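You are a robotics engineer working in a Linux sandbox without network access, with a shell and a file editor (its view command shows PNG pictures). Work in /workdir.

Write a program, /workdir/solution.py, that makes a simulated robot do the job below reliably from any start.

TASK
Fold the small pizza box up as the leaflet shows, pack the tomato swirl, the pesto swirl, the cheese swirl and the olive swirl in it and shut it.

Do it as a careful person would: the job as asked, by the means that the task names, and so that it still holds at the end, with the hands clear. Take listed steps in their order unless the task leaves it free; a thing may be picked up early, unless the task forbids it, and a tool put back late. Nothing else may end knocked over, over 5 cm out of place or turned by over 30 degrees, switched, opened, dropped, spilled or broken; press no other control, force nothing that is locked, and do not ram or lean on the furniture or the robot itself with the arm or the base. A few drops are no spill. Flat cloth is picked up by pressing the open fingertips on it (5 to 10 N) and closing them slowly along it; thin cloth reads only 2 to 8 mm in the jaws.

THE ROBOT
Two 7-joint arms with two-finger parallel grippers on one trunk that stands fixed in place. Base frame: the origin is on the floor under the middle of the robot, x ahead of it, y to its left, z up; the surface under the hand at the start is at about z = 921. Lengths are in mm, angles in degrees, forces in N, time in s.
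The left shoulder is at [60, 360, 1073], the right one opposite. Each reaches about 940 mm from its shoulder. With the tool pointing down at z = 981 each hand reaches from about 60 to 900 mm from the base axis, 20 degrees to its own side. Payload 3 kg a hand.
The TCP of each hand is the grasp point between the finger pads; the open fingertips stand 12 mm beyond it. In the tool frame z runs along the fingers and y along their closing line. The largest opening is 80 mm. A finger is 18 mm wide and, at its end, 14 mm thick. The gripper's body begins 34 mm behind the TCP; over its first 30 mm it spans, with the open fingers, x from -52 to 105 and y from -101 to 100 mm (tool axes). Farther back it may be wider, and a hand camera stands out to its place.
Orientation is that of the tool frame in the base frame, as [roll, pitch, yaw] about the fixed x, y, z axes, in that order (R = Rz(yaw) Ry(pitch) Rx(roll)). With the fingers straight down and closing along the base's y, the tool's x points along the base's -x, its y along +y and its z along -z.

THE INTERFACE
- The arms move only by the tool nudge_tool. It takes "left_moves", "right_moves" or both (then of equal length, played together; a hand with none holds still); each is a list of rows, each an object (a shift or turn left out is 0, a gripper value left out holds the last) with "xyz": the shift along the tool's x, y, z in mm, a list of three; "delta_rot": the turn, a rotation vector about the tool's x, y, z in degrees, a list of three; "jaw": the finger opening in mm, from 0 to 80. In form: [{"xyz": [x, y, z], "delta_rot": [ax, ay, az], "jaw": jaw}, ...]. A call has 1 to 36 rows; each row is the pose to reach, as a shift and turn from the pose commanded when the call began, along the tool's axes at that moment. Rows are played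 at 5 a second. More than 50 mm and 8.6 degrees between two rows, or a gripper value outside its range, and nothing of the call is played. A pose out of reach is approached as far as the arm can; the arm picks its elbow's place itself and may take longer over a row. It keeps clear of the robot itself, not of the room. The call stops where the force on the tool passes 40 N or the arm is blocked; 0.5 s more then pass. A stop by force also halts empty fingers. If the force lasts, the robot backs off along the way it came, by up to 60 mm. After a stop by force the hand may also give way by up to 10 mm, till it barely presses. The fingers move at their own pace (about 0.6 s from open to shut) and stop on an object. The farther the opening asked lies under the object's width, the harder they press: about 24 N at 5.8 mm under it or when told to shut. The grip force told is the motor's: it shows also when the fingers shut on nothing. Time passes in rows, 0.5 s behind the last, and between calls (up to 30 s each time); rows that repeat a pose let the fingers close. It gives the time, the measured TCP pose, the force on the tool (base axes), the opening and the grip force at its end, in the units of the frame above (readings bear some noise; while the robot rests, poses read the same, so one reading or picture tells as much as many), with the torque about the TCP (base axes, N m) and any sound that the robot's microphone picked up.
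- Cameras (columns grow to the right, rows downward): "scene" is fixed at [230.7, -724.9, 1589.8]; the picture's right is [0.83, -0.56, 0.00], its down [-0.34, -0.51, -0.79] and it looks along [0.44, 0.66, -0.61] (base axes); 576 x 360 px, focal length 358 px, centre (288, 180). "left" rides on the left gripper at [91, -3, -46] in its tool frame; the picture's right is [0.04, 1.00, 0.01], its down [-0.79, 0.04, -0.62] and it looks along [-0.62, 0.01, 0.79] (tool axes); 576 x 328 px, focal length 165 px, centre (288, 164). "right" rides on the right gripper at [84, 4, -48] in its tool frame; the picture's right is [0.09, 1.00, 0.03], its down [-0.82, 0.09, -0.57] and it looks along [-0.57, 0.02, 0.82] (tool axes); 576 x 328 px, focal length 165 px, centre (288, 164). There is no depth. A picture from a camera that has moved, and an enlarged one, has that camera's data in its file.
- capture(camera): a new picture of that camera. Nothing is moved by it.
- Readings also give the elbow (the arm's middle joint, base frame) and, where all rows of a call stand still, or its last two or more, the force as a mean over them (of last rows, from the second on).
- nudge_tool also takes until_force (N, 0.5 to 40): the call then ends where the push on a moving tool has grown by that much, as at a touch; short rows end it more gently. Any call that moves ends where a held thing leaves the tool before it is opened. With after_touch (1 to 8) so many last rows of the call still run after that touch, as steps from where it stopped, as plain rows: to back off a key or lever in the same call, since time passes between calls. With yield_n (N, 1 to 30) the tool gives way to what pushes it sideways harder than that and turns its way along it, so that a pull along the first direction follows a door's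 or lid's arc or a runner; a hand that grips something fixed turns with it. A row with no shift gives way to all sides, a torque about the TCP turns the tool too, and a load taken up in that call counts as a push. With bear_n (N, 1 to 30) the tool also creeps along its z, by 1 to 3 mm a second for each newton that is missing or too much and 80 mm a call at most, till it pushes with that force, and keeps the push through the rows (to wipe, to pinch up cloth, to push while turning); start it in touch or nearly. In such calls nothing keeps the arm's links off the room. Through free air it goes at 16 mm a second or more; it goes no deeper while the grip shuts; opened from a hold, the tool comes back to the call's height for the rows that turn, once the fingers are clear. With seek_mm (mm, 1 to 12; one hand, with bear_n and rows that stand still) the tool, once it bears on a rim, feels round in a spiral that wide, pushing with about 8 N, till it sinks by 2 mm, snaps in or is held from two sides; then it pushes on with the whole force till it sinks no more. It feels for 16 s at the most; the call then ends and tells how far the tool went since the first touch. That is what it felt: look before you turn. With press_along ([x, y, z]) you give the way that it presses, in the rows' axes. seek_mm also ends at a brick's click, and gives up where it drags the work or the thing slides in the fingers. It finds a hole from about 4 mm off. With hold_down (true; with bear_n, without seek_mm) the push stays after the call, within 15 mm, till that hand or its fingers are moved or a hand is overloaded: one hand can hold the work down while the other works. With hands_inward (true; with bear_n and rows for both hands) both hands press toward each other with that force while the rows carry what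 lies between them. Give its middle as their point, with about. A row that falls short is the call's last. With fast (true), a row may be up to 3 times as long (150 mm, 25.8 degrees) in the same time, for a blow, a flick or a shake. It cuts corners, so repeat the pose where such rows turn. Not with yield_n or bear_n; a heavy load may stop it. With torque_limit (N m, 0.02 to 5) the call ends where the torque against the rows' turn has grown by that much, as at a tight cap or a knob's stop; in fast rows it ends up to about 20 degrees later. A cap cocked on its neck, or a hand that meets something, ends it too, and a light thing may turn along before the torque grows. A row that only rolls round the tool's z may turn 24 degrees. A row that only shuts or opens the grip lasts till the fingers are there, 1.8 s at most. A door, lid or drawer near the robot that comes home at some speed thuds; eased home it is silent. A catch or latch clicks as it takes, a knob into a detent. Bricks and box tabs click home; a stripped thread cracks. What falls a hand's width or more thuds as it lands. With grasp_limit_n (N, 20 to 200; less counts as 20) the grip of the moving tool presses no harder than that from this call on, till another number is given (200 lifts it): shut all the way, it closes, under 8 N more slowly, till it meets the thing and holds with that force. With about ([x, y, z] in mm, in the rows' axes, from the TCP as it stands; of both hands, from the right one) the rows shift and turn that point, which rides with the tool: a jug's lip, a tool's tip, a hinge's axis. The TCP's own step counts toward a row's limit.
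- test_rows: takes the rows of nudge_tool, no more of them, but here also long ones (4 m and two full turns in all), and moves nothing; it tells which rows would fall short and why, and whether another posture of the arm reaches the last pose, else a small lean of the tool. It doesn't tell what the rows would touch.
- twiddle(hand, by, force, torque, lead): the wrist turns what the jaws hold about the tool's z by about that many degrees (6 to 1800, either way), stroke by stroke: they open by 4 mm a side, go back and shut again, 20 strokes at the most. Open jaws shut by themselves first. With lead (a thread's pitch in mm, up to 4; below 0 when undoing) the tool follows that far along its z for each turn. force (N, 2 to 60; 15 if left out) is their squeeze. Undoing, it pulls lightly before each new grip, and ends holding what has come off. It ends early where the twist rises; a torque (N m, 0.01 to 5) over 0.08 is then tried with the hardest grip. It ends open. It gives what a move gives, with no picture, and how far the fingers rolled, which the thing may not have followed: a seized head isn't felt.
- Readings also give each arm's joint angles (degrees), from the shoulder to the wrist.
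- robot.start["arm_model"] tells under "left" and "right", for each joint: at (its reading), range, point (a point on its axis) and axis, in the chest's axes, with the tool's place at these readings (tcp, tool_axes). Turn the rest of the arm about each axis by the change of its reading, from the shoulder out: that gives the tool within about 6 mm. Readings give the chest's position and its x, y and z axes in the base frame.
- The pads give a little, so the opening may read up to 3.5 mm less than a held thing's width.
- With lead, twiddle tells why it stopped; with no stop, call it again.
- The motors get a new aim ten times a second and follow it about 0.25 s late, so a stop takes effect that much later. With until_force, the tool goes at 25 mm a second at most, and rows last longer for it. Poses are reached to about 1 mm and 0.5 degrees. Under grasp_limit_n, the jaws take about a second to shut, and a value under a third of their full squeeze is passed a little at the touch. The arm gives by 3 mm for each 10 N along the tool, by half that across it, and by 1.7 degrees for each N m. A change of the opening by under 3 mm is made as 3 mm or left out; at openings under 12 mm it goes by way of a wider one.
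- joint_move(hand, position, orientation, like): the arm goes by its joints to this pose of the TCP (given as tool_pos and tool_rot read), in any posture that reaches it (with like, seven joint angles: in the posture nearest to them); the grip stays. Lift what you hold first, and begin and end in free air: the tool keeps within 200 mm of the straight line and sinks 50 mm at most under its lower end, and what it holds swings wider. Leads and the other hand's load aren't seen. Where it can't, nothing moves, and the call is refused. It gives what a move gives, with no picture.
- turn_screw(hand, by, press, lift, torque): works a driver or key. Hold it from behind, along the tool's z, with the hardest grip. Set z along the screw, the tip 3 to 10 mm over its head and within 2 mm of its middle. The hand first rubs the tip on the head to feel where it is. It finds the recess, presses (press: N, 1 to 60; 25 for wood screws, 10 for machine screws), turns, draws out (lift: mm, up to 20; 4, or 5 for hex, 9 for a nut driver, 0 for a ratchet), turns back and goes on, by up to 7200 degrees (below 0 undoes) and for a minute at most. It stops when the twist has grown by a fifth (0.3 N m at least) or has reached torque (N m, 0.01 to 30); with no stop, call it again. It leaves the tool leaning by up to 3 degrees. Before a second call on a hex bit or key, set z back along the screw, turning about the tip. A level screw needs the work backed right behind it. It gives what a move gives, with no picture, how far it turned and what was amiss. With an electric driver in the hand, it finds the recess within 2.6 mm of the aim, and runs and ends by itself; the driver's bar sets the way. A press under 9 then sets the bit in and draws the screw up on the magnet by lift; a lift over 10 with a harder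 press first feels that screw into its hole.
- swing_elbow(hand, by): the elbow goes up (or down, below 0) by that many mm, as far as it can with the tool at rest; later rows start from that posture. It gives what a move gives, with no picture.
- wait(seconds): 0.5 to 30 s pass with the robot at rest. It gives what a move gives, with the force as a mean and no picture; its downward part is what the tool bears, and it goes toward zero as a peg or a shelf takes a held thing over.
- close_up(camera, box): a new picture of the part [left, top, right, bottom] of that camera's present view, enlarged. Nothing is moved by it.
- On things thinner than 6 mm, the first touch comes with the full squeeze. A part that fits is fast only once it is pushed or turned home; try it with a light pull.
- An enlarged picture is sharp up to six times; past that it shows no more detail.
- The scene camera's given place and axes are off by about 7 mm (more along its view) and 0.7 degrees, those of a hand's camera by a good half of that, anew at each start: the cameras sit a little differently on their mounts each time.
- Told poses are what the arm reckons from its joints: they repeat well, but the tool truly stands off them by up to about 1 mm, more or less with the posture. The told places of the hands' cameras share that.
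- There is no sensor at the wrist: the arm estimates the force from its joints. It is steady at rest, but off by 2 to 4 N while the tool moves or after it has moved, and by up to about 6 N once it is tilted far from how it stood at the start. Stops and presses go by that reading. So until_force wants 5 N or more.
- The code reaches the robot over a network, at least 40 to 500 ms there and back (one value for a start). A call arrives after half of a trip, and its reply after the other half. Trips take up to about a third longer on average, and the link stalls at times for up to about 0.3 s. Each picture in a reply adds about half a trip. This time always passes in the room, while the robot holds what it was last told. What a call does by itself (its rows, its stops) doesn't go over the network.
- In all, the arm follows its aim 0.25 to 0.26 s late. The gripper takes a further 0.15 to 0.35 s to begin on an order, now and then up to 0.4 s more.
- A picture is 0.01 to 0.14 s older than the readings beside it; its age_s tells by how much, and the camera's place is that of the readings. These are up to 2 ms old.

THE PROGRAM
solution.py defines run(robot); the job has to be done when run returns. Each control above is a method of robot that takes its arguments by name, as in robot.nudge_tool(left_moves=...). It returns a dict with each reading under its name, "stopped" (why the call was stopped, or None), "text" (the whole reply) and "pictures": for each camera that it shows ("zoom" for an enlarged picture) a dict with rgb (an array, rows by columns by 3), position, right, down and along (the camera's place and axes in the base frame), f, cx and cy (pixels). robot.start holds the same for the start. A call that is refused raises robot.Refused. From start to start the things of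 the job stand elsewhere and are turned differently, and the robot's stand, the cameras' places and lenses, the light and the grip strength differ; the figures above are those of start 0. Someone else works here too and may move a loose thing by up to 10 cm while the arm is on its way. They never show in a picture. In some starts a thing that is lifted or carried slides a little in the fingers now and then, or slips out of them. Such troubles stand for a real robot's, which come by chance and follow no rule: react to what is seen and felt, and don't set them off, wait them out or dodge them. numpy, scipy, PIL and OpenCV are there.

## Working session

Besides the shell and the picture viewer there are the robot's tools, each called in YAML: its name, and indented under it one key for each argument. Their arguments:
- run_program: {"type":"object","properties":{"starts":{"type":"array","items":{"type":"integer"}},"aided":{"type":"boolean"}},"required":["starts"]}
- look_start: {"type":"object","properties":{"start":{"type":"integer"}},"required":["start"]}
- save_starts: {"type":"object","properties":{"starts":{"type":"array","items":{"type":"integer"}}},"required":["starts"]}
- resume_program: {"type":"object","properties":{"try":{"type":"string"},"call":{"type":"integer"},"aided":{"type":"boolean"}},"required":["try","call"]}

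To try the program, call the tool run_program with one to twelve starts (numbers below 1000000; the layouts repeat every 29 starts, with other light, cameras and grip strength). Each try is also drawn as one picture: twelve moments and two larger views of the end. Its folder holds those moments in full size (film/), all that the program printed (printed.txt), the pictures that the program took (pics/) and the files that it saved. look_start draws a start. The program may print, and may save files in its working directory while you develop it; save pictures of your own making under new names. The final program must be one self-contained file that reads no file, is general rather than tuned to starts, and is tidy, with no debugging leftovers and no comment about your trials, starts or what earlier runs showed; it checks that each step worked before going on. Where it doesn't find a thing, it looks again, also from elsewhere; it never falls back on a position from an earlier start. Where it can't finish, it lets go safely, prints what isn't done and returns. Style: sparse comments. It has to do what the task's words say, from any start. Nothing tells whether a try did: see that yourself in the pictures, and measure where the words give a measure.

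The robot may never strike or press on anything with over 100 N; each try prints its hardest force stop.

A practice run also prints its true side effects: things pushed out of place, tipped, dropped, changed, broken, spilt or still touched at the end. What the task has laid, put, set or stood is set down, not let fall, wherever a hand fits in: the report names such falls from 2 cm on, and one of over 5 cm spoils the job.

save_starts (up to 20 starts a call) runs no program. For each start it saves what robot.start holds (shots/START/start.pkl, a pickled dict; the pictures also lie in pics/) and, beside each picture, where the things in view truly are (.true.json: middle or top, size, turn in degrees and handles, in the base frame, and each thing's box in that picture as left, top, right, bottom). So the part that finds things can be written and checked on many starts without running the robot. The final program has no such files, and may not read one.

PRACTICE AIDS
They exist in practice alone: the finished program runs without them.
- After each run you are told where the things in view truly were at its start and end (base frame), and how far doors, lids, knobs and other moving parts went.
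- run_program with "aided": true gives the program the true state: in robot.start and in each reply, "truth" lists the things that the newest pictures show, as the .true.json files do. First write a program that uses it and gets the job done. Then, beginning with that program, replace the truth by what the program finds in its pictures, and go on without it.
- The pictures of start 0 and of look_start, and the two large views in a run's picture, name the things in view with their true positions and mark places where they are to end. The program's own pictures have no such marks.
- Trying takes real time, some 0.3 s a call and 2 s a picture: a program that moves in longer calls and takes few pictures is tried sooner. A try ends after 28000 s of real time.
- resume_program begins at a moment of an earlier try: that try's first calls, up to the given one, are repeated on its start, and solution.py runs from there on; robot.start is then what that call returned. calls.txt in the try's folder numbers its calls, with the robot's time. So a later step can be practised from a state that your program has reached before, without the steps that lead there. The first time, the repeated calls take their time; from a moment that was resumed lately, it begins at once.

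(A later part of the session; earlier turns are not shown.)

```bash
cd /workdir; sed -E 's/ [lr]be [0-9]+//g; s/\| l \[[^|]*\|/|/' runs/060*/log.txt | cut -c1-250
```

```text
233 542    w | r [ 93.7 -14.   46.6] F [ 5. -5. 30.] j46.2 | true-est [-0.  -0.9 -0.2] 0.1 front 91 top 25 inner 70 ls 91 lfe 104 rs 80 rfe 94
236 545    w | r [ 75.  -14.1  38.4] F [ 1. -2.  5.] j45.2 | true-est [ 0.2 -0.5 -0.2] -0.3 front 90 top 29 inner 79 ls 90 lfe 90 rs 82 rfe 93
238 546    d | r [ 75.3 -13.7  38.9] F [3. 1. 6.] j42.2 | true-est [ 0.6 -0.5 -0.2] 0.1 front 90 top 29 inner 82 ls 90 lfe 90 rs 82 rfe 93
240 547    d | r [ 75.4 -13.7  35.4] F [ 1. -1.  8.] j39.6 | true-est [ 0.6 -0.5 -0.2] 0.1 front 90 top 28 inner 93 ls 90 lfe 90 rs 83 rfe 92
241    ! stopped in row 3 (right hand): the held thing left the tool; the commanded pose is now the measured one
242 549    d | r [ 76.  -13.3  31.6] F [ 2. -2.  4.] j36.0 | true-est [ 0.5 -0.6 -0.2] 0.2 front 90 top 30 inner 101 ls 90 lfe 90 rs 84 rfe 90
244 551    d | r [ 78.1 -13.5  25.7] F [2. 2. 7.] j32.2 | true-est [ 0.5 -0.6 -0.2] 0.2 front 89 top 33 inner 109 ls 90 lfe 90 rs 85 rfe 90
245    ! stopped in row 3 (right hand): the held thing left the tool; the commanded pose is now the measured one
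246 554    d | r [ 80.  -13.6  19.4] F [ 1. -3.  3.] j29.0 | true-est [ 0.5 -0.6 -0.2] 0.2 front 90 top 36 inner 115 ls 90 lfe 90 rs 86 rfe 90
248 555    d | r [ 81.1 -13.6  14.5] F [ 4. -0.  4.] j29.2 | true-est [ 0.6 -0.8 -0.2] 0.2 front 90 top 35 inner 120 ls 90 lfe 90 rs 87 rfe 90
250 557    shut 9.0 | r [ 89.  -14.2  13.9] F [ 5. -1.  2.] j9.0 | true-est [-0.1 -0.8 -0.2] -0.0 front 91 top 56 inner 123 ls 90 lfe 90 rs 88 rfe 90
252 558    palm 12.0 | r [ 88.6 -14.1  13.2] F [ 5. -1.  4.] j9.0 | true-est [-0.4 -0.5 -0.2] -0.0 front 91 top 58 inner 122 ls 90 lfe 90 rs 88 rfe 90
254 559    palm 9.0 | r [ 88.7 -13.9  13.2] F [ 1. -3. 11.] j9.0 | true-est [-0.4 -0.5 -0.2] -0.0 front 90 top 58 inner 121 ls 90 lfe 90 rs 88 rfe 90
256 560    palm 6.0 | r [ 88.8 -13.9  13.1] F [-1. -6. 21.] j9.0 | true-est [-0.3 -0.6 -0.2] 0.1 front 90 top 59 inner 120 ls 90 lfe 90 rs 88 rfe 90
258 561    palm 3.0 | r [ 88.8 -13.9  13.1] F [ 0. -7. 25.] j9.0 | true-est [-0.3 -0.6 -0.2] 0.1 front 90 top 60 inner 120 ls 90 lfe 90 rs 88 rfe 90
260 562    palm 0.0 | r [ 88.8 -13.7  13. ] F [ -1. -12.  35.] j9.0 | true-est [-0.3 -0.6 -0.2] 0.1 front 90 top 60 inner 119 ls 90 lfe 90 rs 88 rfe 90
262 564    up | r [ 88.7 -13.5  12.9] F [ 1. -3. 10.] j8.8 | true-est [ 0.2 -0.5 -0.2] 0.4 front 90 top 60 inner 120 ls 90 lfe 90 rs 88 rfe 90
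264 567    seat 0.0 10.0 | r [ 89.  -13.5  13.4] F [ 6. -2.  5.] j10.0 | true-est [-0.6 -0.1 -0.2] 0.1 front 90 top 60 inner 120 ls 91 lfe 90 rs 88 rfe 90
266 572    seat 0.0 11.8 | r [ 90.1 -14.   28.8] F [ 8. -3.  6.] j11.8 | true-est [ 0.   1.1 -0.2] 0.3 tilt 1 front 90 top 60 inner 120 ls 92 lfe 90 rs 88 rfe 90
268 578    seat 0.0 11.4 | r [ 89.5 -14.4  21.5] F [ 8. -2.  7.] j11.4 | true-est [-0.6 -0.1 -0.2] 0.1 front 90 top 60 inner 119 ls 91 lfe 90 rs 88 rfe 90
272 583    end | true-est [-0.7 -1.4 -0.2] 0.2 front 52 top 33 inner 72 ls 82 lfe 86 rs 80 rfe 85
```

```bash
cd /workdir && ls && wc -l src/*.py && cat dbg.sh mk.sh && cat src/core.py src/aid2.py
```

```text
__pycache__
dbg.sh
mk.sh
pics
runs
shots
solution.py
src
start0
tmp
    23 src/aid.py
   100 src/aid2.py
    50 src/clash.py
   186 src/core.py
    31 src/dev.py
    14 src/e1.py
    31 src/e10.py
    23 src/e11.py
    24 src/e12.py
    18 src/e13.py
    22 src/e14.py
    16 src/e15.py
     6 src/e16.py
    21 src/e17.py
    15 src/e18.py
     7 src/e19.py
    34 src/e2.py
     9 src/e20.py
     7 src/e21.py
    10 src/e22.py
    41 src/e23.py
    14 src/e24.py
    45 src/e3.py
    22 src/e4.py
    11 src/e5.py
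    27 src/e6.py
    25 src/e7.py
    13 src/e8.py
    36 src/e9.py
   271 src/fold.py
   271 src/fold_v1.py
   329 src/hands.py
   402 src/job.py
   108 src/room.py
   227 src/vision.py
  2489 total
#!/bin/bash
# dbg.sh [stop_step|-] [run_dir call step]
cd /workdir
cat src/core.py src/vision.py src/room.py src/hands.py src/job.py src/aid2.py > solution.py
if [ -n "$1" ] && [ "$1" != "-" ]; then echo "STOP = '$1'" >> solution.py; fi
if [ -n "$2" ]; then python3 - "$2" "$3" "$4" >> solution.py <<'PY'
import sys,pickle,base64,glob
S,_=pickle.load(open(glob.glob(f'runs/{sys.argv[1]}*/states.pkl')[0],'rb'))
n=int(sys.argv[2]); d=[s for s in S if s[0]<=n][-1]
print('RESUME = %r'%base64.b64encode(pickle.dumps((n,sys.argv[3],d[2]))))
print('state from',d[0],d[1],file=sys.stderr)
PY
fi
[ -n "$EXTRA" ] && cat $EXTRA >> solution.py
python3 -m py_compile solution.py
#!/bin/bash
cd /workdir; cat "$@" > solution.py; python3 -m py_compile solution.py
import re

import numpy as np
import cv2
from scipy.ndimage import gaussian_filter1d
from scipy.sparse import coo_matrix
from scipy.sparse.csgraph import dijkstra
from scipy.spatial import cKDTree
from scipy.spatial.transform import Rotation as Rot

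SIDES = ('left', 'right')
SIGN = {'left': 1, 'right': -1}
OTHER = {'left': 'right', 'right': 'left'}
SHOULDER = {s: np.array([60., 360 * k, 1073]) for s, k in SIGN.items()}
X, Y, Z = np.eye(3)


class Failed(Exception):
    pass


def vec(*a):
    return np.array(a, float)


def unit(v):
    return np.asarray(v, float) / np.linalg.norm(v)


def norm(v):
    return float(np.linalg.norm(v))


def wrap(deg):
    return (deg + 180) % 360 - 180


def cos(deg):
    return np.cos(np.radians(deg))


def sin(deg):
    return np.sin(np.radians(deg))


def heading(v):
    return float(np.degrees(np.arctan2(v[1], v[0])))


def turn(axis, deg):
    return Rot.from_rotvec(unit(axis) * np.radians(deg)).as_matrix()


def rotvec(R):
    return np.degrees(Rot.from_matrix(R).as_rotvec())


def down(yaw, toward=X, lean=0):
    """Fingers down, the camera toward the robot at yaw 0; the wrist leans toward a direction."""
    return turn(np.cross(Z, toward), lean) @ turn(Z, yaw) @ np.diag([-1., 1., -1.])


class Frame:
    """A place on the table. The box's frame has x toward its front wall."""

    def __init__(self, origin, yaw):
        self.o, self.yaw, self.R = np.array(origin, float), float(yaw), turn(Z, yaw)

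    def world(self, p):
        return self.o + np.asarray(p, float) @ self.R.T

    def local(self, p):
        return (np.asarray(p, float) - self.o) @ self.R

    def pose(self, p, R, jaw=None, spot=(0, 0, 12)):
        """The tool pose that puts a spot of the hand at p."""
        Q = self.R @ R
        return self.world(p) - Q @ vec(*spot), Q, jaw


class Rig:
    def __init__(self, robot):
        self.robot = robot
        self.last = robot.start
        self.carrying = False
        self.cmd = {s: self.pose(s) for s in SIDES}
        self.clicks = 0

    def pose(self, s):
        return (vec(*self.last[s + '_tool_pos']),
                Rot.from_euler('xyz', self.last[s + '_tool_rot'], degrees=True).as_matrix())

    def spot(self, s, spot=(0, 0, 12)):
        p, R = self.pose(s)
        return p + R @ vec(*spot)

    def force(self, s):
        return vec(*self.last[s + '_force'])

    def dense(self, s, way, mm, deg):
        p, R = self.cmd[s]
        out = []
        for q, Q, *jaw in way:
            rv = rotvec(R.T @ Q)
            n = int(np.ceil(max(1, norm(q - p) / mm - 1e-6, norm(rv) / deg - 1e-6)))
            for i in range(1, n + 1):
                out.append((p + (q - p) * i / n, R @ Rot.from_rotvec(rv * i / n, degrees=True).as_matrix(),
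                            jaw[0] if jaw else None))
            p, R = q, Q
        return out

    def go(self, ways, mm=45, deg=8, **options):
        """Plays waypoints (position, rotation, jaw) for one or both hands. False if a force ended it."""
        ways = {s: self.dense(s, w, mm, deg) for s, w in ways.items()}
        n = max(len(w) for w in ways.values())
        for w in ways.values():
            w += [w[-1]] * (n - len(w))
        i = 0
        while i < n:
            m = min(36, n - i)
            for s, w in ways.items():
                m = next((k for k in range(m) if norm(rotvec(self.cmd[s][1].T @ w[i + k][1])) > 160), m)
            moves = {}
            for s, w in ways.items():
                p, R = self.cmd[s]
                moves[s + '_moves'] = [
                    dict(xyz=(R.T @ (q - p)).tolist(), delta_rot=rotvec(R.T @ Q).tolist(),
                         **({} if jaw is None else {'jaw': float(jaw)})) for q, Q, jaw in w[i:i + m]]
            self.last = self.robot.nudge_tool(**moves, **options)
            self.clicks += ''.join(re.findall('heard:.*', self.last['text'])).count('click')
            if self.last['stopped']:
                self.cmd = {s: self.pose(s) for s in SIDES}
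                row = re.search(r'row (\d+)', self.last['stopped'])
                if self.carrying or 'left the tool' not in self.last['stopped']:
                    return False
                i += int(row[1]) if row else m
                continue
            i += m
            for s, w in ways.items():
                self.cmd[s] = w[i - 1][:2]
                if 'bear_n' in options:
                    self.cmd[s] = self.pose(s)
                elif norm(self.pose(s)[0] - self.cmd[s][0]) > 16:
                    self.cmd[s] = self.pose(s)
                    raise Failed('the %s hand fell short of its pose' % s)
        return True

    def settle(self, *sides):
        """In free air the commanded pose is the measured one."""
        for s in sides:
            p, R = self.pose(s)
            if norm(p - self.cmd[s][0]) > 1.6:
                self.cmd[s] = (p, R)

    def wound(self, s, p, R):
        """Yaw (in the wrist's range) and lean of a pose."""
        axis = np.cross(Z, -R[:, 2])
        lean = np.zeros(3) if norm(axis) < 1e-9 else unit(axis) * np.degrees(np.arccos(np.clip(-R[2, 2], -1, 1)))
        yaw = heading((Rot.from_rotvec(-lean, degrees=True).as_matrix() @ R)[:, 1]) - 90
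        middle = heading(p - SHOULDER[s]) - 45 * SIGN[s]
        return middle + wrap(yaw - middle), lean

    def sweep(self, s, a, b, n):
        (ya, la), (yb, lb) = self.wound(s, *a[:2]), self.wound(s, *b[:2])
        return [(a[0] + (b[0] - a[0]) * t,
                 Rot.from_rotvec(la + (lb - la) * t, degrees=True).as_matrix() @ down(ya + (yb - ya) * t),
                 b[2] if len(b) > 2 else None) for t in np.arange(1, n + 1) / n]

    def steps(self, s, a, b):
        (ya, la), (yb, lb) = self.wound(s, *a[:2]), self.wound(s, *b[:2])
        return int(np.ceil(max(1, norm(b[0] - a[0]) / 45, np.hypot(yb - ya, norm(lb - la)) / 7.5)))

    def fly(self, *legs):
        """Free-air legs, each {side: pose}; the hands keep in step."""
        sides = [s for s in SIDES if any(s in leg for leg in legs)]
        at = {s: self.cmd[s] for s in sides}
        ways = {s: [] for s in sides}
        for leg in legs:
            to = {s: leg.get(s, at[s]) for s in sides}
            n = max(self.steps(s, at[s], to[s]) for s in sides)
            for s in sides:
                ways[s] += self.sweep(s, at[s], to[s], n)
            at = to
        if not self.go(ways, mm=50, deg=8.5):
            raise Failed('a hand was stopped on its way')
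        self.settle(*sides)

import pickle, time, base64, traceback
np.set_printoptions(precision=1, suppress=True, linewidth=250)
PIV = {'back wall': (0, 91.6), 'front wall': (0, -91.6), 'left side': (-86.5, 0), 'right side': (86.5, 0)}
TN = {'front': 'front wall', 'top': 'wall top', 'inner': 'inner wall', 'back': 'back wall', 'lid': 'lid', 'flap': 'lid flap'}
for _s in SIDES:
    TN.update({_s + ' side': OTHER[_s] + ' side', _s + ' front ear': OTHER[_s] + ' front ear', _s + ' back ear': OTHER[_s] + ' back ear', _s + ' wing': OTHER[_s] + ' lid wing'})
AB = {c: (''.join(w[0] for w in c.split()) if ' ' in c else c) for c in CREASES}
LOGF = open('log.txt', 'w')
RESUME = None
def things(r):
    t = r.get('truth') or []
    if isinstance(t, dict): t = t.get('things', t)
    return {x['name'].replace('small pizza box ', ''): x for x in t}
class Proxy:
    def __init__(s, robot):
        s.r, s.n, s.start, s.Refused, s.T, s.fresh, s.t, s.shots = robot, 0, robot.start, robot.Refused, things(robot.start), {}, robot.start['time_s'], []
        s.last = robot.start
    def __getattr__(s, name):
        f = getattr(s.r, name)
        def call(**k):
            try: r = f(**k)
            except s.Refused as e:
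                print(s.n, 'REFUSED', e, file=LOGF, flush=True); raise
            s.n += 1; s.t = r.get('time_s', s.t)
            if name in ('capture', 'close_up'):
                s.T.update(things(r)); s.fresh.update(things(r))
                s.shots.append((s.n, k['camera'], {x: s.last[x] for x in s.last if 'tool' in x or 'opening' in x}, things(r)))
            else:
                s.fresh = {}; s.last = r
                extra = [l for l in r['text'].split('\n') if 'heard' in l]
                if r['stopped'] or extra: print(s.n, '   !', r['stopped'], *extra, file=LOGF, flush=True)
            return r
        return call
def _log(self, *a): print(self.robot.n, '%.0f' % self.robot.t, *a, file=LOGF, flush=True)
def _tframe(T):
    if 'small pizza box' not in T: return None
    b = T['small pizza box']; A = [(0, 0)]; B = [b['centre'][:2]]
    for n, p in PIV.items():
        if n in T: A.append(p); B.append(T[n]['pivot'][:2])
    A = np.array(A, float); B = np.array(B, float); a = A - A.mean(0); c = B - B.mean(0)
    yaw = np.degrees(np.arctan2((a[:, 0] * c[:, 1] - a[:, 1] * c[:, 0]).sum(), (a * c).sum())) if len(A) > 3 else b['yaw']
    return Frame(np.append(B.mean(0) - turn(Z, yaw)[:2, :2] @ A.mean(0), b['foot_top_z'][0]), wrap(yaw - 90))
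def _state(self, box=None):
    T = self.robot.fresh; f = _tframe(T); box = box or self.box
    return ('true-est %s %.1f%s' % (box.local(f.o), wrap(f.yaw - box.yaw), ' tilt %s' % T['small pizza box']['tilt'] if T['small pizza box'].get('tilt') else '') if f else '')
def _note(self, tag, *a, look=False):
    g = self.rig; more = []
    if look and LOOKS:
        self.robot.capture(camera='scene'); T = self.robot.fresh
        more = ['|', _state(self)] + ['%s %.0f' % (AB[c], T[TN[c]]['now']) for c in CREASES if TN[c] in T and abs(T[TN[c]]['now']) > 1.5]
    _log(self, '  ', tag, *[np.round(np.array(x, float), 1) for x in a], *[f"| {s[0]} {self.box.local(g.spot(s))} F {(g.force(s) @ self.box.R).round()} j{g.last[s + '_opening']}" for s in SIDES if self.box.local(g.spot(s))[2] < 110], *more)
def _seen(self, found, moved):
    m, f, A = found; T = self.robot.fresh
    _log(self, ' SEEN %.2f' % m, f.o, '%.1f' % f.yaw, _state(self, f),
         *['%s%s %.0f%s' % ('*' * (c in moved), AB[c], A[c], '/%.0f' % T[TN[c]]['now'] if TN[c] in T else '') for c in CREASES
           if c in moved or (abs(A[c] - T[TN[c]]['now']) > 4 if TN[c] in T else not T and A[c] > 8)])
Hands.note = _note; Job.seen = _seen
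STATES = []
def _save(self, tag):
    STATES.append((self.robot.n, tag, dict(box=(self.box.o, self.box.yaw), angles=dict(self.angles), mounts=dict(self.mounts), card_tint=dict(self.card_tint),
        room=self.room and ((self.room.edge.o, self.room.edge.yaw), self.room.posts.data[:-1], self.room.board), focus=self.focus, doubt=self.doubt, kept=list(self.kept))))
    pickle.dump((STATES, self.robot.shots), open('states.pkl', 'wb'))
_attempt = Job.attempt
def _att(self, move, *args, **k):
    _save(self, move.__name__)
    _log(self, '>>', move.__name__, *[a if isinstance(a, str) else '%.0f' % a for a in args if np.isscalar(a)], *list(k.get('expect') or ())[:1])
    return _attempt(self, move, *args, **k)
Job.attempt = _att
_init = Job.__init__
def _ini(self, robot):
    _init(self, Proxy(robot)); Job.me = self
    if RESUME:
        n, step, d = pickle.loads(base64.b64decode(RESUME)); self.robot.n = n
        d['box'] = Frame(*d['box']); r = d['room']; d['room'] = r and Room(Frame(*r[0]), r[1], r[2]); self.__dict__.update(d)
        for name in STEPS[:STEPS.index(step)]: setattr(self, name, lambda: None)
Job.__init__ = _ini
STEPS = ['lay_out', 'fold_sides', 'fold_ears', 'fold_front', 'fold_lid', 'pack', 'shut']
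STOP = None; LOOKS = True
def _wrap(name):
    f = getattr(Job, name)
    def step(self):
        if STOP and STEPS.index(name) > STEPS.index(STOP): return
        _save(self, name); _log(self, '====', name); print(name, self.robot.n, '%.0f' % self.robot.t, end='; ')
        try: f(self)
        except Failed as e: _log(self, 'FAILED', e); raise
        except Exception: _log(self, traceback.format_exc()); raise
        finally: _save(self, 'end ' + name)
    setattr(Job, name, step)
for _n in STEPS: _wrap(_n)
_print = print
def print(*a, **k):
    _print(*a, **k)
    if 'file' not in k and 'end' not in k: _print('   PRINT', *a, file=LOGF, flush=True)
def zoom(self, p, cam='scene', mm=260):
    c = self.robot.capture(camera=cam)['pictures'][cam] if cam != 'scene' or not hasattr(self, '_sc') else self._sc
    if cam == 'scene': self._sc = c
    q = self.box.world(p) - c['position']; z = q @ c['along']; w = min(570, mm * c['f'] / z); H = 2 * c['cy']; h = w * H / 576
    u = np.clip([c['cx'] + c['f'] * (q @ c['right']) / z, c['cy'] + c['f'] * (q @ c['down']) / z], [w / 2, h / 2], [576 - w / 2, H - h / 2])
    self.robot.close_up(camera=cam, box=[int(u[0] - w / 2), int(u[1] - h / 2), int(u[0] + w / 2), int(u[1] + h / 2)])
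```

```bash
cd /workdir && cat src/hands.py src/room.py
```

```text
HIGH = 140
TOE = (-9, 0, 12)


def ray(deg):
    return vec(cos(deg), 0, sin(deg))


def lid_point(a, reach, off=CARD / 2):
    """A point of the lid when it has swung up by a degrees, the back wall first."""
    return (vec(-91.5, 0, CARD / 2) + 51.2 * ray(180 - min(90.5, .93 * a))
            + reach * ray(180 - a) + off * ray(270 - a))


class Hands:
    """The single moves of the folding, in the frame of the box."""

    def __init__(self, robot):
        self.robot = robot
        self.rig = Rig(robot)
        self.box = Frame((0, 0, 921), 0)
        self.angles = dict.fromkeys(CREASES, 0.)

    def lifted(self, s, z=HIGH, pose=None):
        p, *rest = pose or self.rig.cmd[s]
        return (p + Z * max(0, self.box.o[2] + z + 12 - p[2]), *rest)

    def travel(self, goals):
        """Up, apart, round, together and, slowly at the last, down."""
        g = self.rig
        up = {s: self.lifted(s) for s in SIDES}
        over = {**up, **{s: self.lifted(s, HIGH, goal) for s, goal in goals.items()}}
        middle = np.mean([over[s][0][1] for s in SIDES])

        def apart(poses):
            return {s: (within_reach(s, p + Y * SIGN[s] * max(0, 160 - SIGN[s] * (p[1] - middle))), *rest)
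                    for s, (p, *rest) in poses.items()}

        turning = max(norm(rotvec(up[s][1].T @ over[s][1])) for s in SIDES) > 35
        g.fly(up, *[apart(up), apart(over)] * turning, over, {s: self.lifted(s, 75, goals[s]) for s in goals})
        low = {s: [goal] for s, goal in goals.items() if goal[0][2] < self.box.o[2] + 87}
        if low:
            self.play(low, mm=11)

    def play(self, ways, **options):
        if not self.rig.go(ways, **options):
            raise Failed('a hand was stopped')

    def work(self, s, way, **options):
        self.play({s: way}, **options)

    def pressed(self, s, depth, brace=0):
        """The pose that presses the fingertips on the card; the arm's give makes about 2 N a millimetre."""
        p, R = self.rig.cmd[s]
        low = p[2] + 12 * R[2, 2] - np.abs(R[2, :2]) @ (9, 13.5)
        return p + Z * (self.box.o[2] + CARD - depth - low) + brace, R

    def hold(self, s, force=19, brace=0):
        self.work(s, [self.pressed(s, 6)], mm=2)
        depth = 6 + np.clip((force - self.rig.force(s)[2]) / 2.5, -2, 7)
        self.work(s, [self.pressed(s, depth), self.pressed(s, depth, brace)], mm=2)

    def pinch(self, *sides):
        g = self.rig
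        self.play({s: [(*g.cmd[s], 0)] * 4 for s in sides})
        if not all(.8 < g.last[s + '_opening'] < 7 for s in sides):
            raise Failed('the card is not between the fingers')

    def let_go(self, *sides, jaw=None):
        g = self.rig
        if jaw:
            g.go({s: [(*g.cmd[s], jaw)] * 3 for s in sides})
        for s in sides:
            g.cmd[s] = g.pose(s)
        g.fly({s: self.lifted(s) for s in sides})

    def presser(self, p, away, lean):
        return self.box.pose((*p, 9), down(heading(-away), away, lean), 0)

    def wall_grip(self, s, u, lean=15):
        R = turn(X, -SIGN[s]) @ down(90 + 90 * np.sign(u), X * np.sign(u), lean)
        return self.box.pose((u, 87 * SIGN[s], 33), R, np.interp(self.angles[s + ' side'], [65, 86], [70, 28]))

    def slide(self, way, spots):
        """Presses on the flat blank and slides it through a list of places."""
        g, b = self.rig, self.box
        line = unit((*(spots['left'] - spots['right']), 0)) if len(spots) == 2 else Y @ b.R
        self.travel({s: self.presser(p, line * SIGN[s], 6) for s, p in spots.items()})
        self.play({s: [self.pressed(s, 4)] for s in spots}, mm=2)
        frames = [Frame((x, y, b.o[2]), yaw) for x, y, yaw in way]
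        self.play({s: [(f.world(b.local(g.cmd[s][0])), f.R @ b.R.T @ g.cmd[s][1]) for f in frames] for s in spots},
                  mm=15)
        self.note('slid')
        self.box = frames[-1]
        self.let_go(*spots)

    def carry(self, s, goal):
        b = self.box
        self.travel({s: self.wall_grip(s, -50), OTHER[s]: self.aside(OTHER[s], b, goal)})
        self.pinch(s)
        p, R = self.rig.cmd[s]
        self.box = Frame((*goal.o[:2], b.o[2]), goal.yaw)
        self.work(s, [(self.box.world(b.local(p)), goal.R @ b.R.T @ R)], mm=15, deg=3)
        self.let_go(s, jaw=28)

    def aside(self, s, *places):
        y = SIGN[s] * max(SIGN[s] * f.o[1] + 330 for f in places)
        return within_reach(s, vec(places[0].o[0] - 130, y, self.box.o[2] + 230)), down(-45 * SIGN[s]), 80

    def pry(self, s, holder, hinge, out, length, yaw):
        """Lifts a flat flap off the table with a finger pad pressed on its edge."""
        g, b, top, jaw = self.rig, self.box, 32, 50
        x, y = (out @ down(yaw))[:2]
        toe = (-9 * np.sign(np.round(x, 3)), np.sign(y) * jaw / 2, 12)
        away = down(yaw)[:, 1] * np.sign(y)

        def at(r, z):
            return b.pose(hinge + out * r + Z * z, down(yaw, away, np.interp(z, [1, 15], [4.2, 12])), jaw, toe)

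        def where():
            p = b.local(g.spot(s, toe)) - hinge
            return vec(p @ out, p[2])

        self.travel({s: at(length + 13, 9), OTHER[s]: holder})
        before = g.spot(OTHER[s])
        self.hold(OTHER[s], 28, b.R @ out * 9)
        hinge = hinge + out * np.clip((g.spot(OTHER[s]) - before) @ b.R @ out, 0, 6)
        for push in (19, 21, 22):
            self.work(s, [at(length + 9, 9), at(length + 7, 4), at(length + 5, -.5)] + [at(length - 5, -.5)] * 2, mm=3)
            floor = where()[1]
            self.note('bite', where())
            r = length - 5 - np.clip((push - g.force(s) @ b.R @ out) / 2.7, 0, 5.5)
            self.work(s, [at(r, -.5)] * 2
                      + [at(r * cos(a), floor + r * sin(a)) for a in [*range(4, top, 4), *[top] * 10]])
            caught = norm(where() - (0, floor)) > r + 2.5
            self.note('top', r, where(), caught, look=True)
            self.work(s, [at(r * cos(a), floor + r * sin(a))
                          for a, r in ((top - 8, r + 1), (top - 16, r + 5), (12, length + 12))], mm=8)
            if caught:
                break
        self.let_go(*SIDES)

    def fold_over(self, s, holder, hinge, out, radius, now, over):
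        """Pushes a raised flap over with the shut fingers and waits for the crease to set."""
        def at(a, r=radius):
            p = hinge + turn(np.cross(out, Z), a) @ (out * r - Z * CARD / 2) + Z * CARD / 2
            return self.box.pose(p, down(heading(-out), out, np.interp(a, [0, 90, 155, 178], [4, 20, 20, 0])), 0, TOE)

        start = max(4, now - 30)
        self.travel({s: at(start, radius + 22), OTHER[s]: holder})
        self.hold(OTHER[s])
        self.work(s, [at(a) for a in np.linspace(start, over, int((over - start) / 7) + 1)], mm=10)
        self.robot.wait(seconds=5)
        self.note('over', over)
        self.work(s, [at(a) for a in np.linspace(over, 55, 8)] + [at(50, radius + 25)])
        self.let_go(*SIDES)

    def push_ear(self, s, end, now, over):
        """One hand holds the far side wall; a finger of the other pushes an ear round toward its own wall."""
        k = SIGN[s]

        def at(a):
            p = (vec(88.3 * end, 86.5 * k, 31) + 36 * vec(end * cos(a), -k * sin(a), 0)
                 + CARD / 2 * vec(end * sin(a), k * cos(a), 0))
            pad = k * p[1] + np.interp(a, [80, 100], [13.5, 0])
            jaw = 54 if a < 105 else np.interp(a, [105, 130], [106, 88.1]) - pad
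            return self.box.pose((p[0] + 9 * end, k * (pad + jaw / 2), p[2]), down(90 + 90 * end), jaw)

        start = min(now - 28, 60)
        self.travel({OTHER[s]: self.wall_grip(OTHER[s], -55 * end), s: at(start)})
        self.pinch(OTHER[s])
        self.work(s, [at(a) for a in np.linspace(start, over, int((over - start) / 6))])
        self.robot.wait(seconds=5)
        self.note('over', over, self.rig.last[s + '_opening'])
        self.work(s, [(*at(a)[:2], at(a - 14)[2]) for a in np.linspace(over, 68, 14)])
        self.let_go(*SIDES, jaw=54)

    def on_front(self, s, u, z, lean, jaw, y=0):
        """Fingers astride the front wall; y picks a spot of the hand toward the outer finger."""
        R = down(-90 * SIGN[s], X, lean)
        return self.box.pose((u, 14 * SIGN[s], z), R, jaw, (0, np.sign(R[0, 1]) * y, 12))

    def lift_front(self, s):
        """The tray is raised for a moment so that a pad gets a full hold on the far edge."""
        t = OTHER[s]
        self.travel({t: self.wall_grip(t, -58, 22), s: self.on_front(s, 208, 9, 4.2, 50, 25)})
        self.pinch(t)
        p, R = self.rig.cmd[t]
        self.work(t, [(p + Z * 14, R)], mm=5)
        self.work(s, [self.on_front(s, u, z, 12, 50, 25) for u, z in ((206, 6), (204, 4), (192.5, 4))], mm=3)
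        self.work(t, [(p, R)], mm=5)
        self.note('bite')
        way = [self.on_front(s, *front_point(a, min(4, a / 3), min(4, a / 3), np.interp(a, [30, 75], [43, 37])),
                             12, 50, 25) for a in [3, *range(6, 87, 4)]]
        self.work(s, way, mm=10)
        self.robot.wait(seconds=3)
        self.note('lifted', look=True)
        self.work(s, way[:9:-3], mm=20)
        self.let_go(*SIDES, jaw=50)

    def roll_front(self, s):
        """Pushes the front wall upright, rolls the inner wall over the ears and squeezes the two together."""
        t = OTHER[s]
        if self.angles['top'] + self.angles['inner'] < 60:
            first = min(42, self.angles['front'] - 3)
            way = [self.on_front(s, *(front_point(first, 0, 0, 44) + (22, 0)), 12, 45, -36)]
            way += [self.on_front(s, *front_point(*a, 44), lean, 45, -36) for *a, lean in (
                (first, 0, 0, 12), (55, 3, 3, 14), (70, 5, 5, 18), (90, 6, 6, 22), (92, 25, 9, 26), (91, 50, 10, 28))]
            way += [self.on_front(s, *front_point(*a, 30.5), 28, 45, -22.5)
                    for a in ((89, 62, 10), (86, 75, 12), (85, 85, 15))]
        else:
            way = [self.on_front(s, u, z, 28, jaw, jaw / 2)
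                   for u, z, jaw in ((140, 32, 80), (97, 38, 80), *[(97, 38, 45)] * 4)]
        self.travel({t: self.wall_grip(t, -58, 22), s: way[0]})
        self.pinch(t)
        self.work(s, way, mm=6)
        self.note('level', look=True)
        self.work(s, [self.on_front(s, u, z, lean, jaw, jaw / 2) for u, z, lean, jaw in (
            (95.5, 31, 22, 43), (94.5, 29, 14, 40), (94, 26, 6, 36), (93.5, 23, 0, 32),
            (94.5, 19, -3, 29), (95.5, 15, -6, 29)) for _ in range(3)])
        self.note('down', look=True)
        self.work(s, [self.on_front(s, 94, 15, -5, 0, 10)] + [self.on_front(s, 93.3, 14, -3, 0, 4.8)] * 5)
        self.note('shut', self.rig.last[s + '_opening'], look=True)
        if self.rig.last[s + '_opening'] > 13:
            raise Failed('the inner wall did not go down')
        self.seat_tabs(s)

    def seat_tabs(self, s):
        """Leaning the pinch inward draws the inner wall down until its tabs click."""
        g = self.rig
        for z, leans in ((14, (2, -2, -7)), (30, (0, -7, -14)), (22, (3, -5, -12))):
            self.work(s, [self.on_front(s, 88.3, z, leans[0], 16)] * 4 + [self.on_front(s, 88.3, z, leans[0], 0)] * 5
                      + [self.on_front(s, 88.3, z - i, lean, 0) for i, lean in enumerate(leans)], deg=3)
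            self.note('seat', g.clicks, g.last[s + '_opening'], look=True)
            if g.clicks >= 2:
                break
        self.work(s, [self.on_front(s, 88.3, z, 0, 64)] * 4)
        self.let_go(*SIDES, jaw=64)

    def press_front(self, s):
        """Presses the inner wall the last millimetre home."""
        def at(z):
            return self.box.pose((78, -14 * SIGN[s], z), down(180), 0)

        self.travel({s: at(62), OTHER[s]: self.wall_grip(OTHER[s], -58, 22)})
        self.pinch(OTHER[s])
        self.work(s, [at(45)] * 4, mm=2)
        self.note('press', look=True)
        self.let_go(*SIDES, jaw=28)

    def lift_lid(self, s):
        """Creases the back wall, lifting by the flap, while the other hand draws the tray within reach."""
        b, t = self.box, OTHER[s]
        grip = self.wall_grip(t, 25, 30)

        def shift(a):
            return -b.R[:, 0] * np.interp(a, [50, 100], [0, 140])

        def at(a, jaw=None):
            flap = np.interp(a, [0, 100], [self.angles['flap'] - 3, 30])
            p = (vec(-91.5, 30 * SIGN[s], CARD / 2) + np.interp(a, [0, 30], [224.3, 227.3]) * ray(180 - a)
                 + 24 * ray(180 - flap - a))
            return Frame(b.o + shift(a), b.yaw).pose(p, down(-90 * SIGN[s], -X, 88 - flap - a), jaw)

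        def swing(angles):
            self.play({s: [at(a) for a in angles], t: [(grip[0] + shift(a), grip[1]) for a in angles]})

        self.travel({t: grip, s: at(0, 36)})
        self.pinch(*SIDES)
        swing(range(0, 101, 4))
        self.robot.wait(seconds=5)
        self.note('lifted', look=True)
        swing([*range(100, 50, -4), 50])
        self.work(s, [at(50, 50)] * 3)

    def on_lid(self, s, p, y=53.5):
        R = down(-90 * SIGN[s], -X, 28)
        return self.box.pose(p + Y * 12 * SIGN[s], R, 80, (0, np.sign(R[0, 1]) * y, 12))

    def lower_lid(self, s):
        """Pushes the lid over from behind, a finger at the back wall, till the wings are in."""
        g, t = self.rig, OTHER[s]
        self.work(t, [(*g.cmd[t], 28)] * 5 + [self.wall_grip(t, 62, 33)], mm=20)
        self.pinch(t)
        self.work(s, [self.lifted(s, 240), self.on_lid(s, (-325, 0, 265)), self.on_lid(s, (-325, 0, 95))], mm=35)
        self.work(s, [self.on_lid(s, lid_point(a, 173) - 14 * ray(118)) for a in range(30, 61, 5)]
                  + [self.on_lid(s, lid_point(a, np.interp(a, [75, 92, 108, 125], [158, 140, 135, 86])))
                     for a in range(65, 138, 3)], mm=22)
        self.note('over', look=True)
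        p, R = g.cmd[t]
        p_out = p - R[:, 2] * 45
        self.work(t, [(p, R, 28)] * 4 + [(p_out, R), (p_out + self.box.R @ vec(100, 0, 20), R)])
        self.work(s, [self.on_lid(s, lid_point(a, 86)) for a in (144, 152)]
                  + [self.on_lid(s, lid_point(a, 72.5), 40) for a in (156, 160)], mm=10)
        self.note('down', look=True)

    def tuck_flap(self, s):
        t = OTHER[s]

        def at(p, lean=25):
            return self.box.pose(p, down(180, X, lean), 40, TOE)

        def tuck(a, flap, reach):
            return at(lid_point(a, 173.1, 0) + reach * ray(180 - a - flap) + CARD / 2 * ray(270 - a - flap))

        self.work(t, [at((150, 0, 125)), at((112, 0, 125)), tuck(160, 35, 37)], mm=25)
        self.work(t, [tuck(160, a, np.interp(a, [45, 120], [36, 24])) for a in range(45, 121, 15)], mm=4)
        self.note('tucked', look=True)
        self.play({s: [self.on_lid(s, lid_point(a, 72.5), 40) for a in range(160, 172)],
                   t: [tuck(a, 120, 24) for a in range(160, 172)]})
        self.work(t, [at((100, 0, 63)), at((100, 0, 105), 15), at((60, 0, 105), 10)], mm=15)
        self.work(t, [at((60, 0, 59), 10)], mm=4)
        self.note('press', look=True)
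        self.robot.wait(seconds=6)
        self.let_go(*SIDES)


def front_point(wall, top, inner, reach):
    """(u, z) of a point on the inner wall's outer face, with the three front creases at these angles."""
    way = wall + top + inner
    return (vec(91.5, 0, CARD / 2) + 51 * ray(wall) + 7.1 * ray(wall + top)
            + reach * ray(way) + CARD / 2 * ray(way - 90))[::2]


def within_reach(s, p, most=760):
    d = distance(p, SHOULDER[s])
    return p + (p - SHOULDER[s]) * (1, 1, 0) * (np.clip(d, 290, most) / d - 1)


def mirrored(*points):
    return np.array([(u, v * k) for u, v in points for k in (1, -1)], float)


RIM = mirrored((201, 0), (199, 81), (148, 130), (75, 137), (0, 137), (-75, 137), (-146, 130),
               (-200, 124), (-250, 124), (-292, 124), (-357, 66), (-357, 0))
LID_RIM = mirrored((93, 0), *[(u, 88) for u in range(-320, 100, 59)])
WING_RIM = np.vstack([LID_RIM, mirrored((-196, 124), (-252, 130), (-292, 124), (-357, 66), (-365, 0))])
PRESS_SPOTS = mirrored((174, 50), (116, 112), (60, 112), (0, 112), (-60, 112), (-116, 112),
                       (-215, 103), (-272, 103), (-336, 40))

# For each stage: the box's turn, its rim, what must lie on the table, and where each wrist has to go.
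STAGES = {
    'tray': (-36, RIM, mirrored((0, 160), (-92, 87)),
             [(135, 125), (110, 80), (0, 60)], [(255, -14), (0, -160), (-135, -125), (135, -125)]),
    'wings': (-45, WING_RIM, [(-378, -19), (-252, -145)], [(-390, 0), (-252, 150), (-50, 88)], [(-252, -150)]),
    'pack': (-45, LID_RIM, mirrored((-140, 87)), mirrored((33, 33), (-33, 33)), [(0, -100)]),
    'lid': (-45, LID_RIM, [(-232, -87)], [(-470, 12), (-390, 0), (-5, 30)], [(237, 0), (175, -87), (-115, -87)])}


def placed(places, points):
    """Points of the box's frame for each of many places (x, y, yaw)."""
    (u, v), (x, y, yaw) = np.transpose(points), places.T[:, :, None]
    return np.stack([x + u * cos(yaw) - v * sin(yaw), y + u * sin(yaw) + v * cos(yaw)], -1)


def distance(P, p):
    return np.linalg.norm(P[..., :2] - p[:2], axis=-1)


def short(of, values):
    return np.maximum(0, of - values).max(-1)


class Room:
    """Where on the table the box and the hands can go."""

    def __init__(self, edge, posts, board):
        self.edge, self.posts, self.board = edge, cKDTree(np.vstack([posts, (0, -2000)])), board

    def depth(self, P):
        return (P[..., :2] - self.edge.o[:2]) @ self.edge.R[:2, 0]

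    def clearance(self, P):
        return np.min([distance(P, self.board) - 145, self.posts.query(P)[0] - 20, (580 - self.depth(P)) / 2,
                       P[..., 0] - 20, *[distance(P, SHOULDER[s]) - 95 for s in SIDES]], axis=0)

    def ease(self, s, P):
        """By how much a hand there is within its reach and clear of what stands about."""
        d = distance(P, SHOULDER[s])
        return np.min([760 - d, d - 255, self.posts.query(P)[0] - 135, 520 - self.depth(P)], axis=0)

    def stage(self, name, near=None):
        yaw, rim, borne, *wrists = STAGES[name]
        places = grid(np.arange(340, 720, 10), np.arange(-380, 80, 10), np.arange(-9, 10, 3) + yaw)
        gaps = self.clearance(placed(places, rim))
        cost = short(30, gaps) + 2 * short(0, gaps) + 3 * short(20, self.depth(placed(places, borne)))
        for s, points in zip(SIDES, wrists):
            ease = self.ease(s, placed(places, points))
            cost += 3 * short(10, ease) + .1 * short(50, ease)
        cost += np.abs(places[:, 2] - yaw) + .03 * distance(places, vec(520, -90))
        if near:
            cost += .3 * distance(places, near.o) + 1.1 * np.abs(places[:, 2] - near.yaw)
        x, y, yaw = places[cost.argmin()]
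        return Frame((x, y, 0), yaw)

    def route(self, start, goal):
        """Places (x, y, yaw) through which the flat blank can slide."""
        shape = (31, 37, 36)
        places = grid(260 + 20 * np.arange(31), 20 * np.arange(37) - 520, goal.yaw + 10 * np.arange(36))
        middles = places[:, :2].copy()
        places[:, :2] = placed(places, [(78, 0)])[:, 0]
        rim = placed(places, RIM)
        cost = (1 + short(35, self.clearance(rim)) ** 1.5 / 20 + short(0, self.depth(rim)) / 150
                + short(90, self.depth(middles)[:, None]) / 3
                + sum(short(60, self.ease(s, rim).max(1, keepdims=True) - 60) for s in SIDES) / 30)
        cells = np.indices(shape).reshape(3, -1)
        a, b, weights = [], [], []
        for step in grid(*[(-1, 0, 1)] * 3).astype(int)[14:]:
            to = cells + step[:, None]
            ok = ((to[:2] >= 0) & (to[:2] < np.array(shape)[:2, None])).all(0)
            a.append(np.flatnonzero(ok))
            b.append(np.ravel_multi_index(to[:, ok], shape, mode='wrap'))
            weights.append((cost[a[-1]] + cost[b[-1]]) * norm(step * (1, 1, 1.7)))
        graph = coo_matrix((np.concatenate(weights), (np.concatenate(a), np.concatenate(b))), (len(cost),) * 2)
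        first, last = ((distance(middles, f.world((-78, 0, 0))) + 9 * np.abs(wrap(places[:, 2] - f.yaw))).argmin()
                       for f in (start, goal))
        onward = dijkstra(graph, directed=False, indices=last, return_predecessors=True)[1]
        nodes = [first]
        while nodes[-1] != last:
            nodes.append(onward[nodes[-1]])
        way = np.vstack([(*start.o[:2], start.yaw), places[nodes[1:-1]], (*goal.o[:2], goal.yaw)])
        way[:, 2] = np.unwrap(way[:, 2], period=360)
        way[1:-1] = gaussian_filter1d(way, .8, axis=0, mode='nearest')[1:-1]
        return way

    def stroke(self, way):
        """The two spots to press on that carry the blank farthest along a route, and how far."""
        P = placed(way[:9], PRESS_SPOTS)
        left, right = ((self.ease(s, P) > 0) & (self.depth(P) > 25) for s in SIDES)
        apart = P[:, :, None] - P[:, None]
        span = np.linalg.norm(apart[0], axis=-1)
        good = left[:, :, None] & right[:, None] & (apart[..., 1] > 170) & (span > 200)
        count = np.cumprod(good, axis=0).sum(0)
        pair = np.unravel_index((count + np.minimum(span, 340) / 130 * (count > 1)).argmax(), span.shape)
        return PRESS_SPOTS[list(pair)], count[pair]
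```

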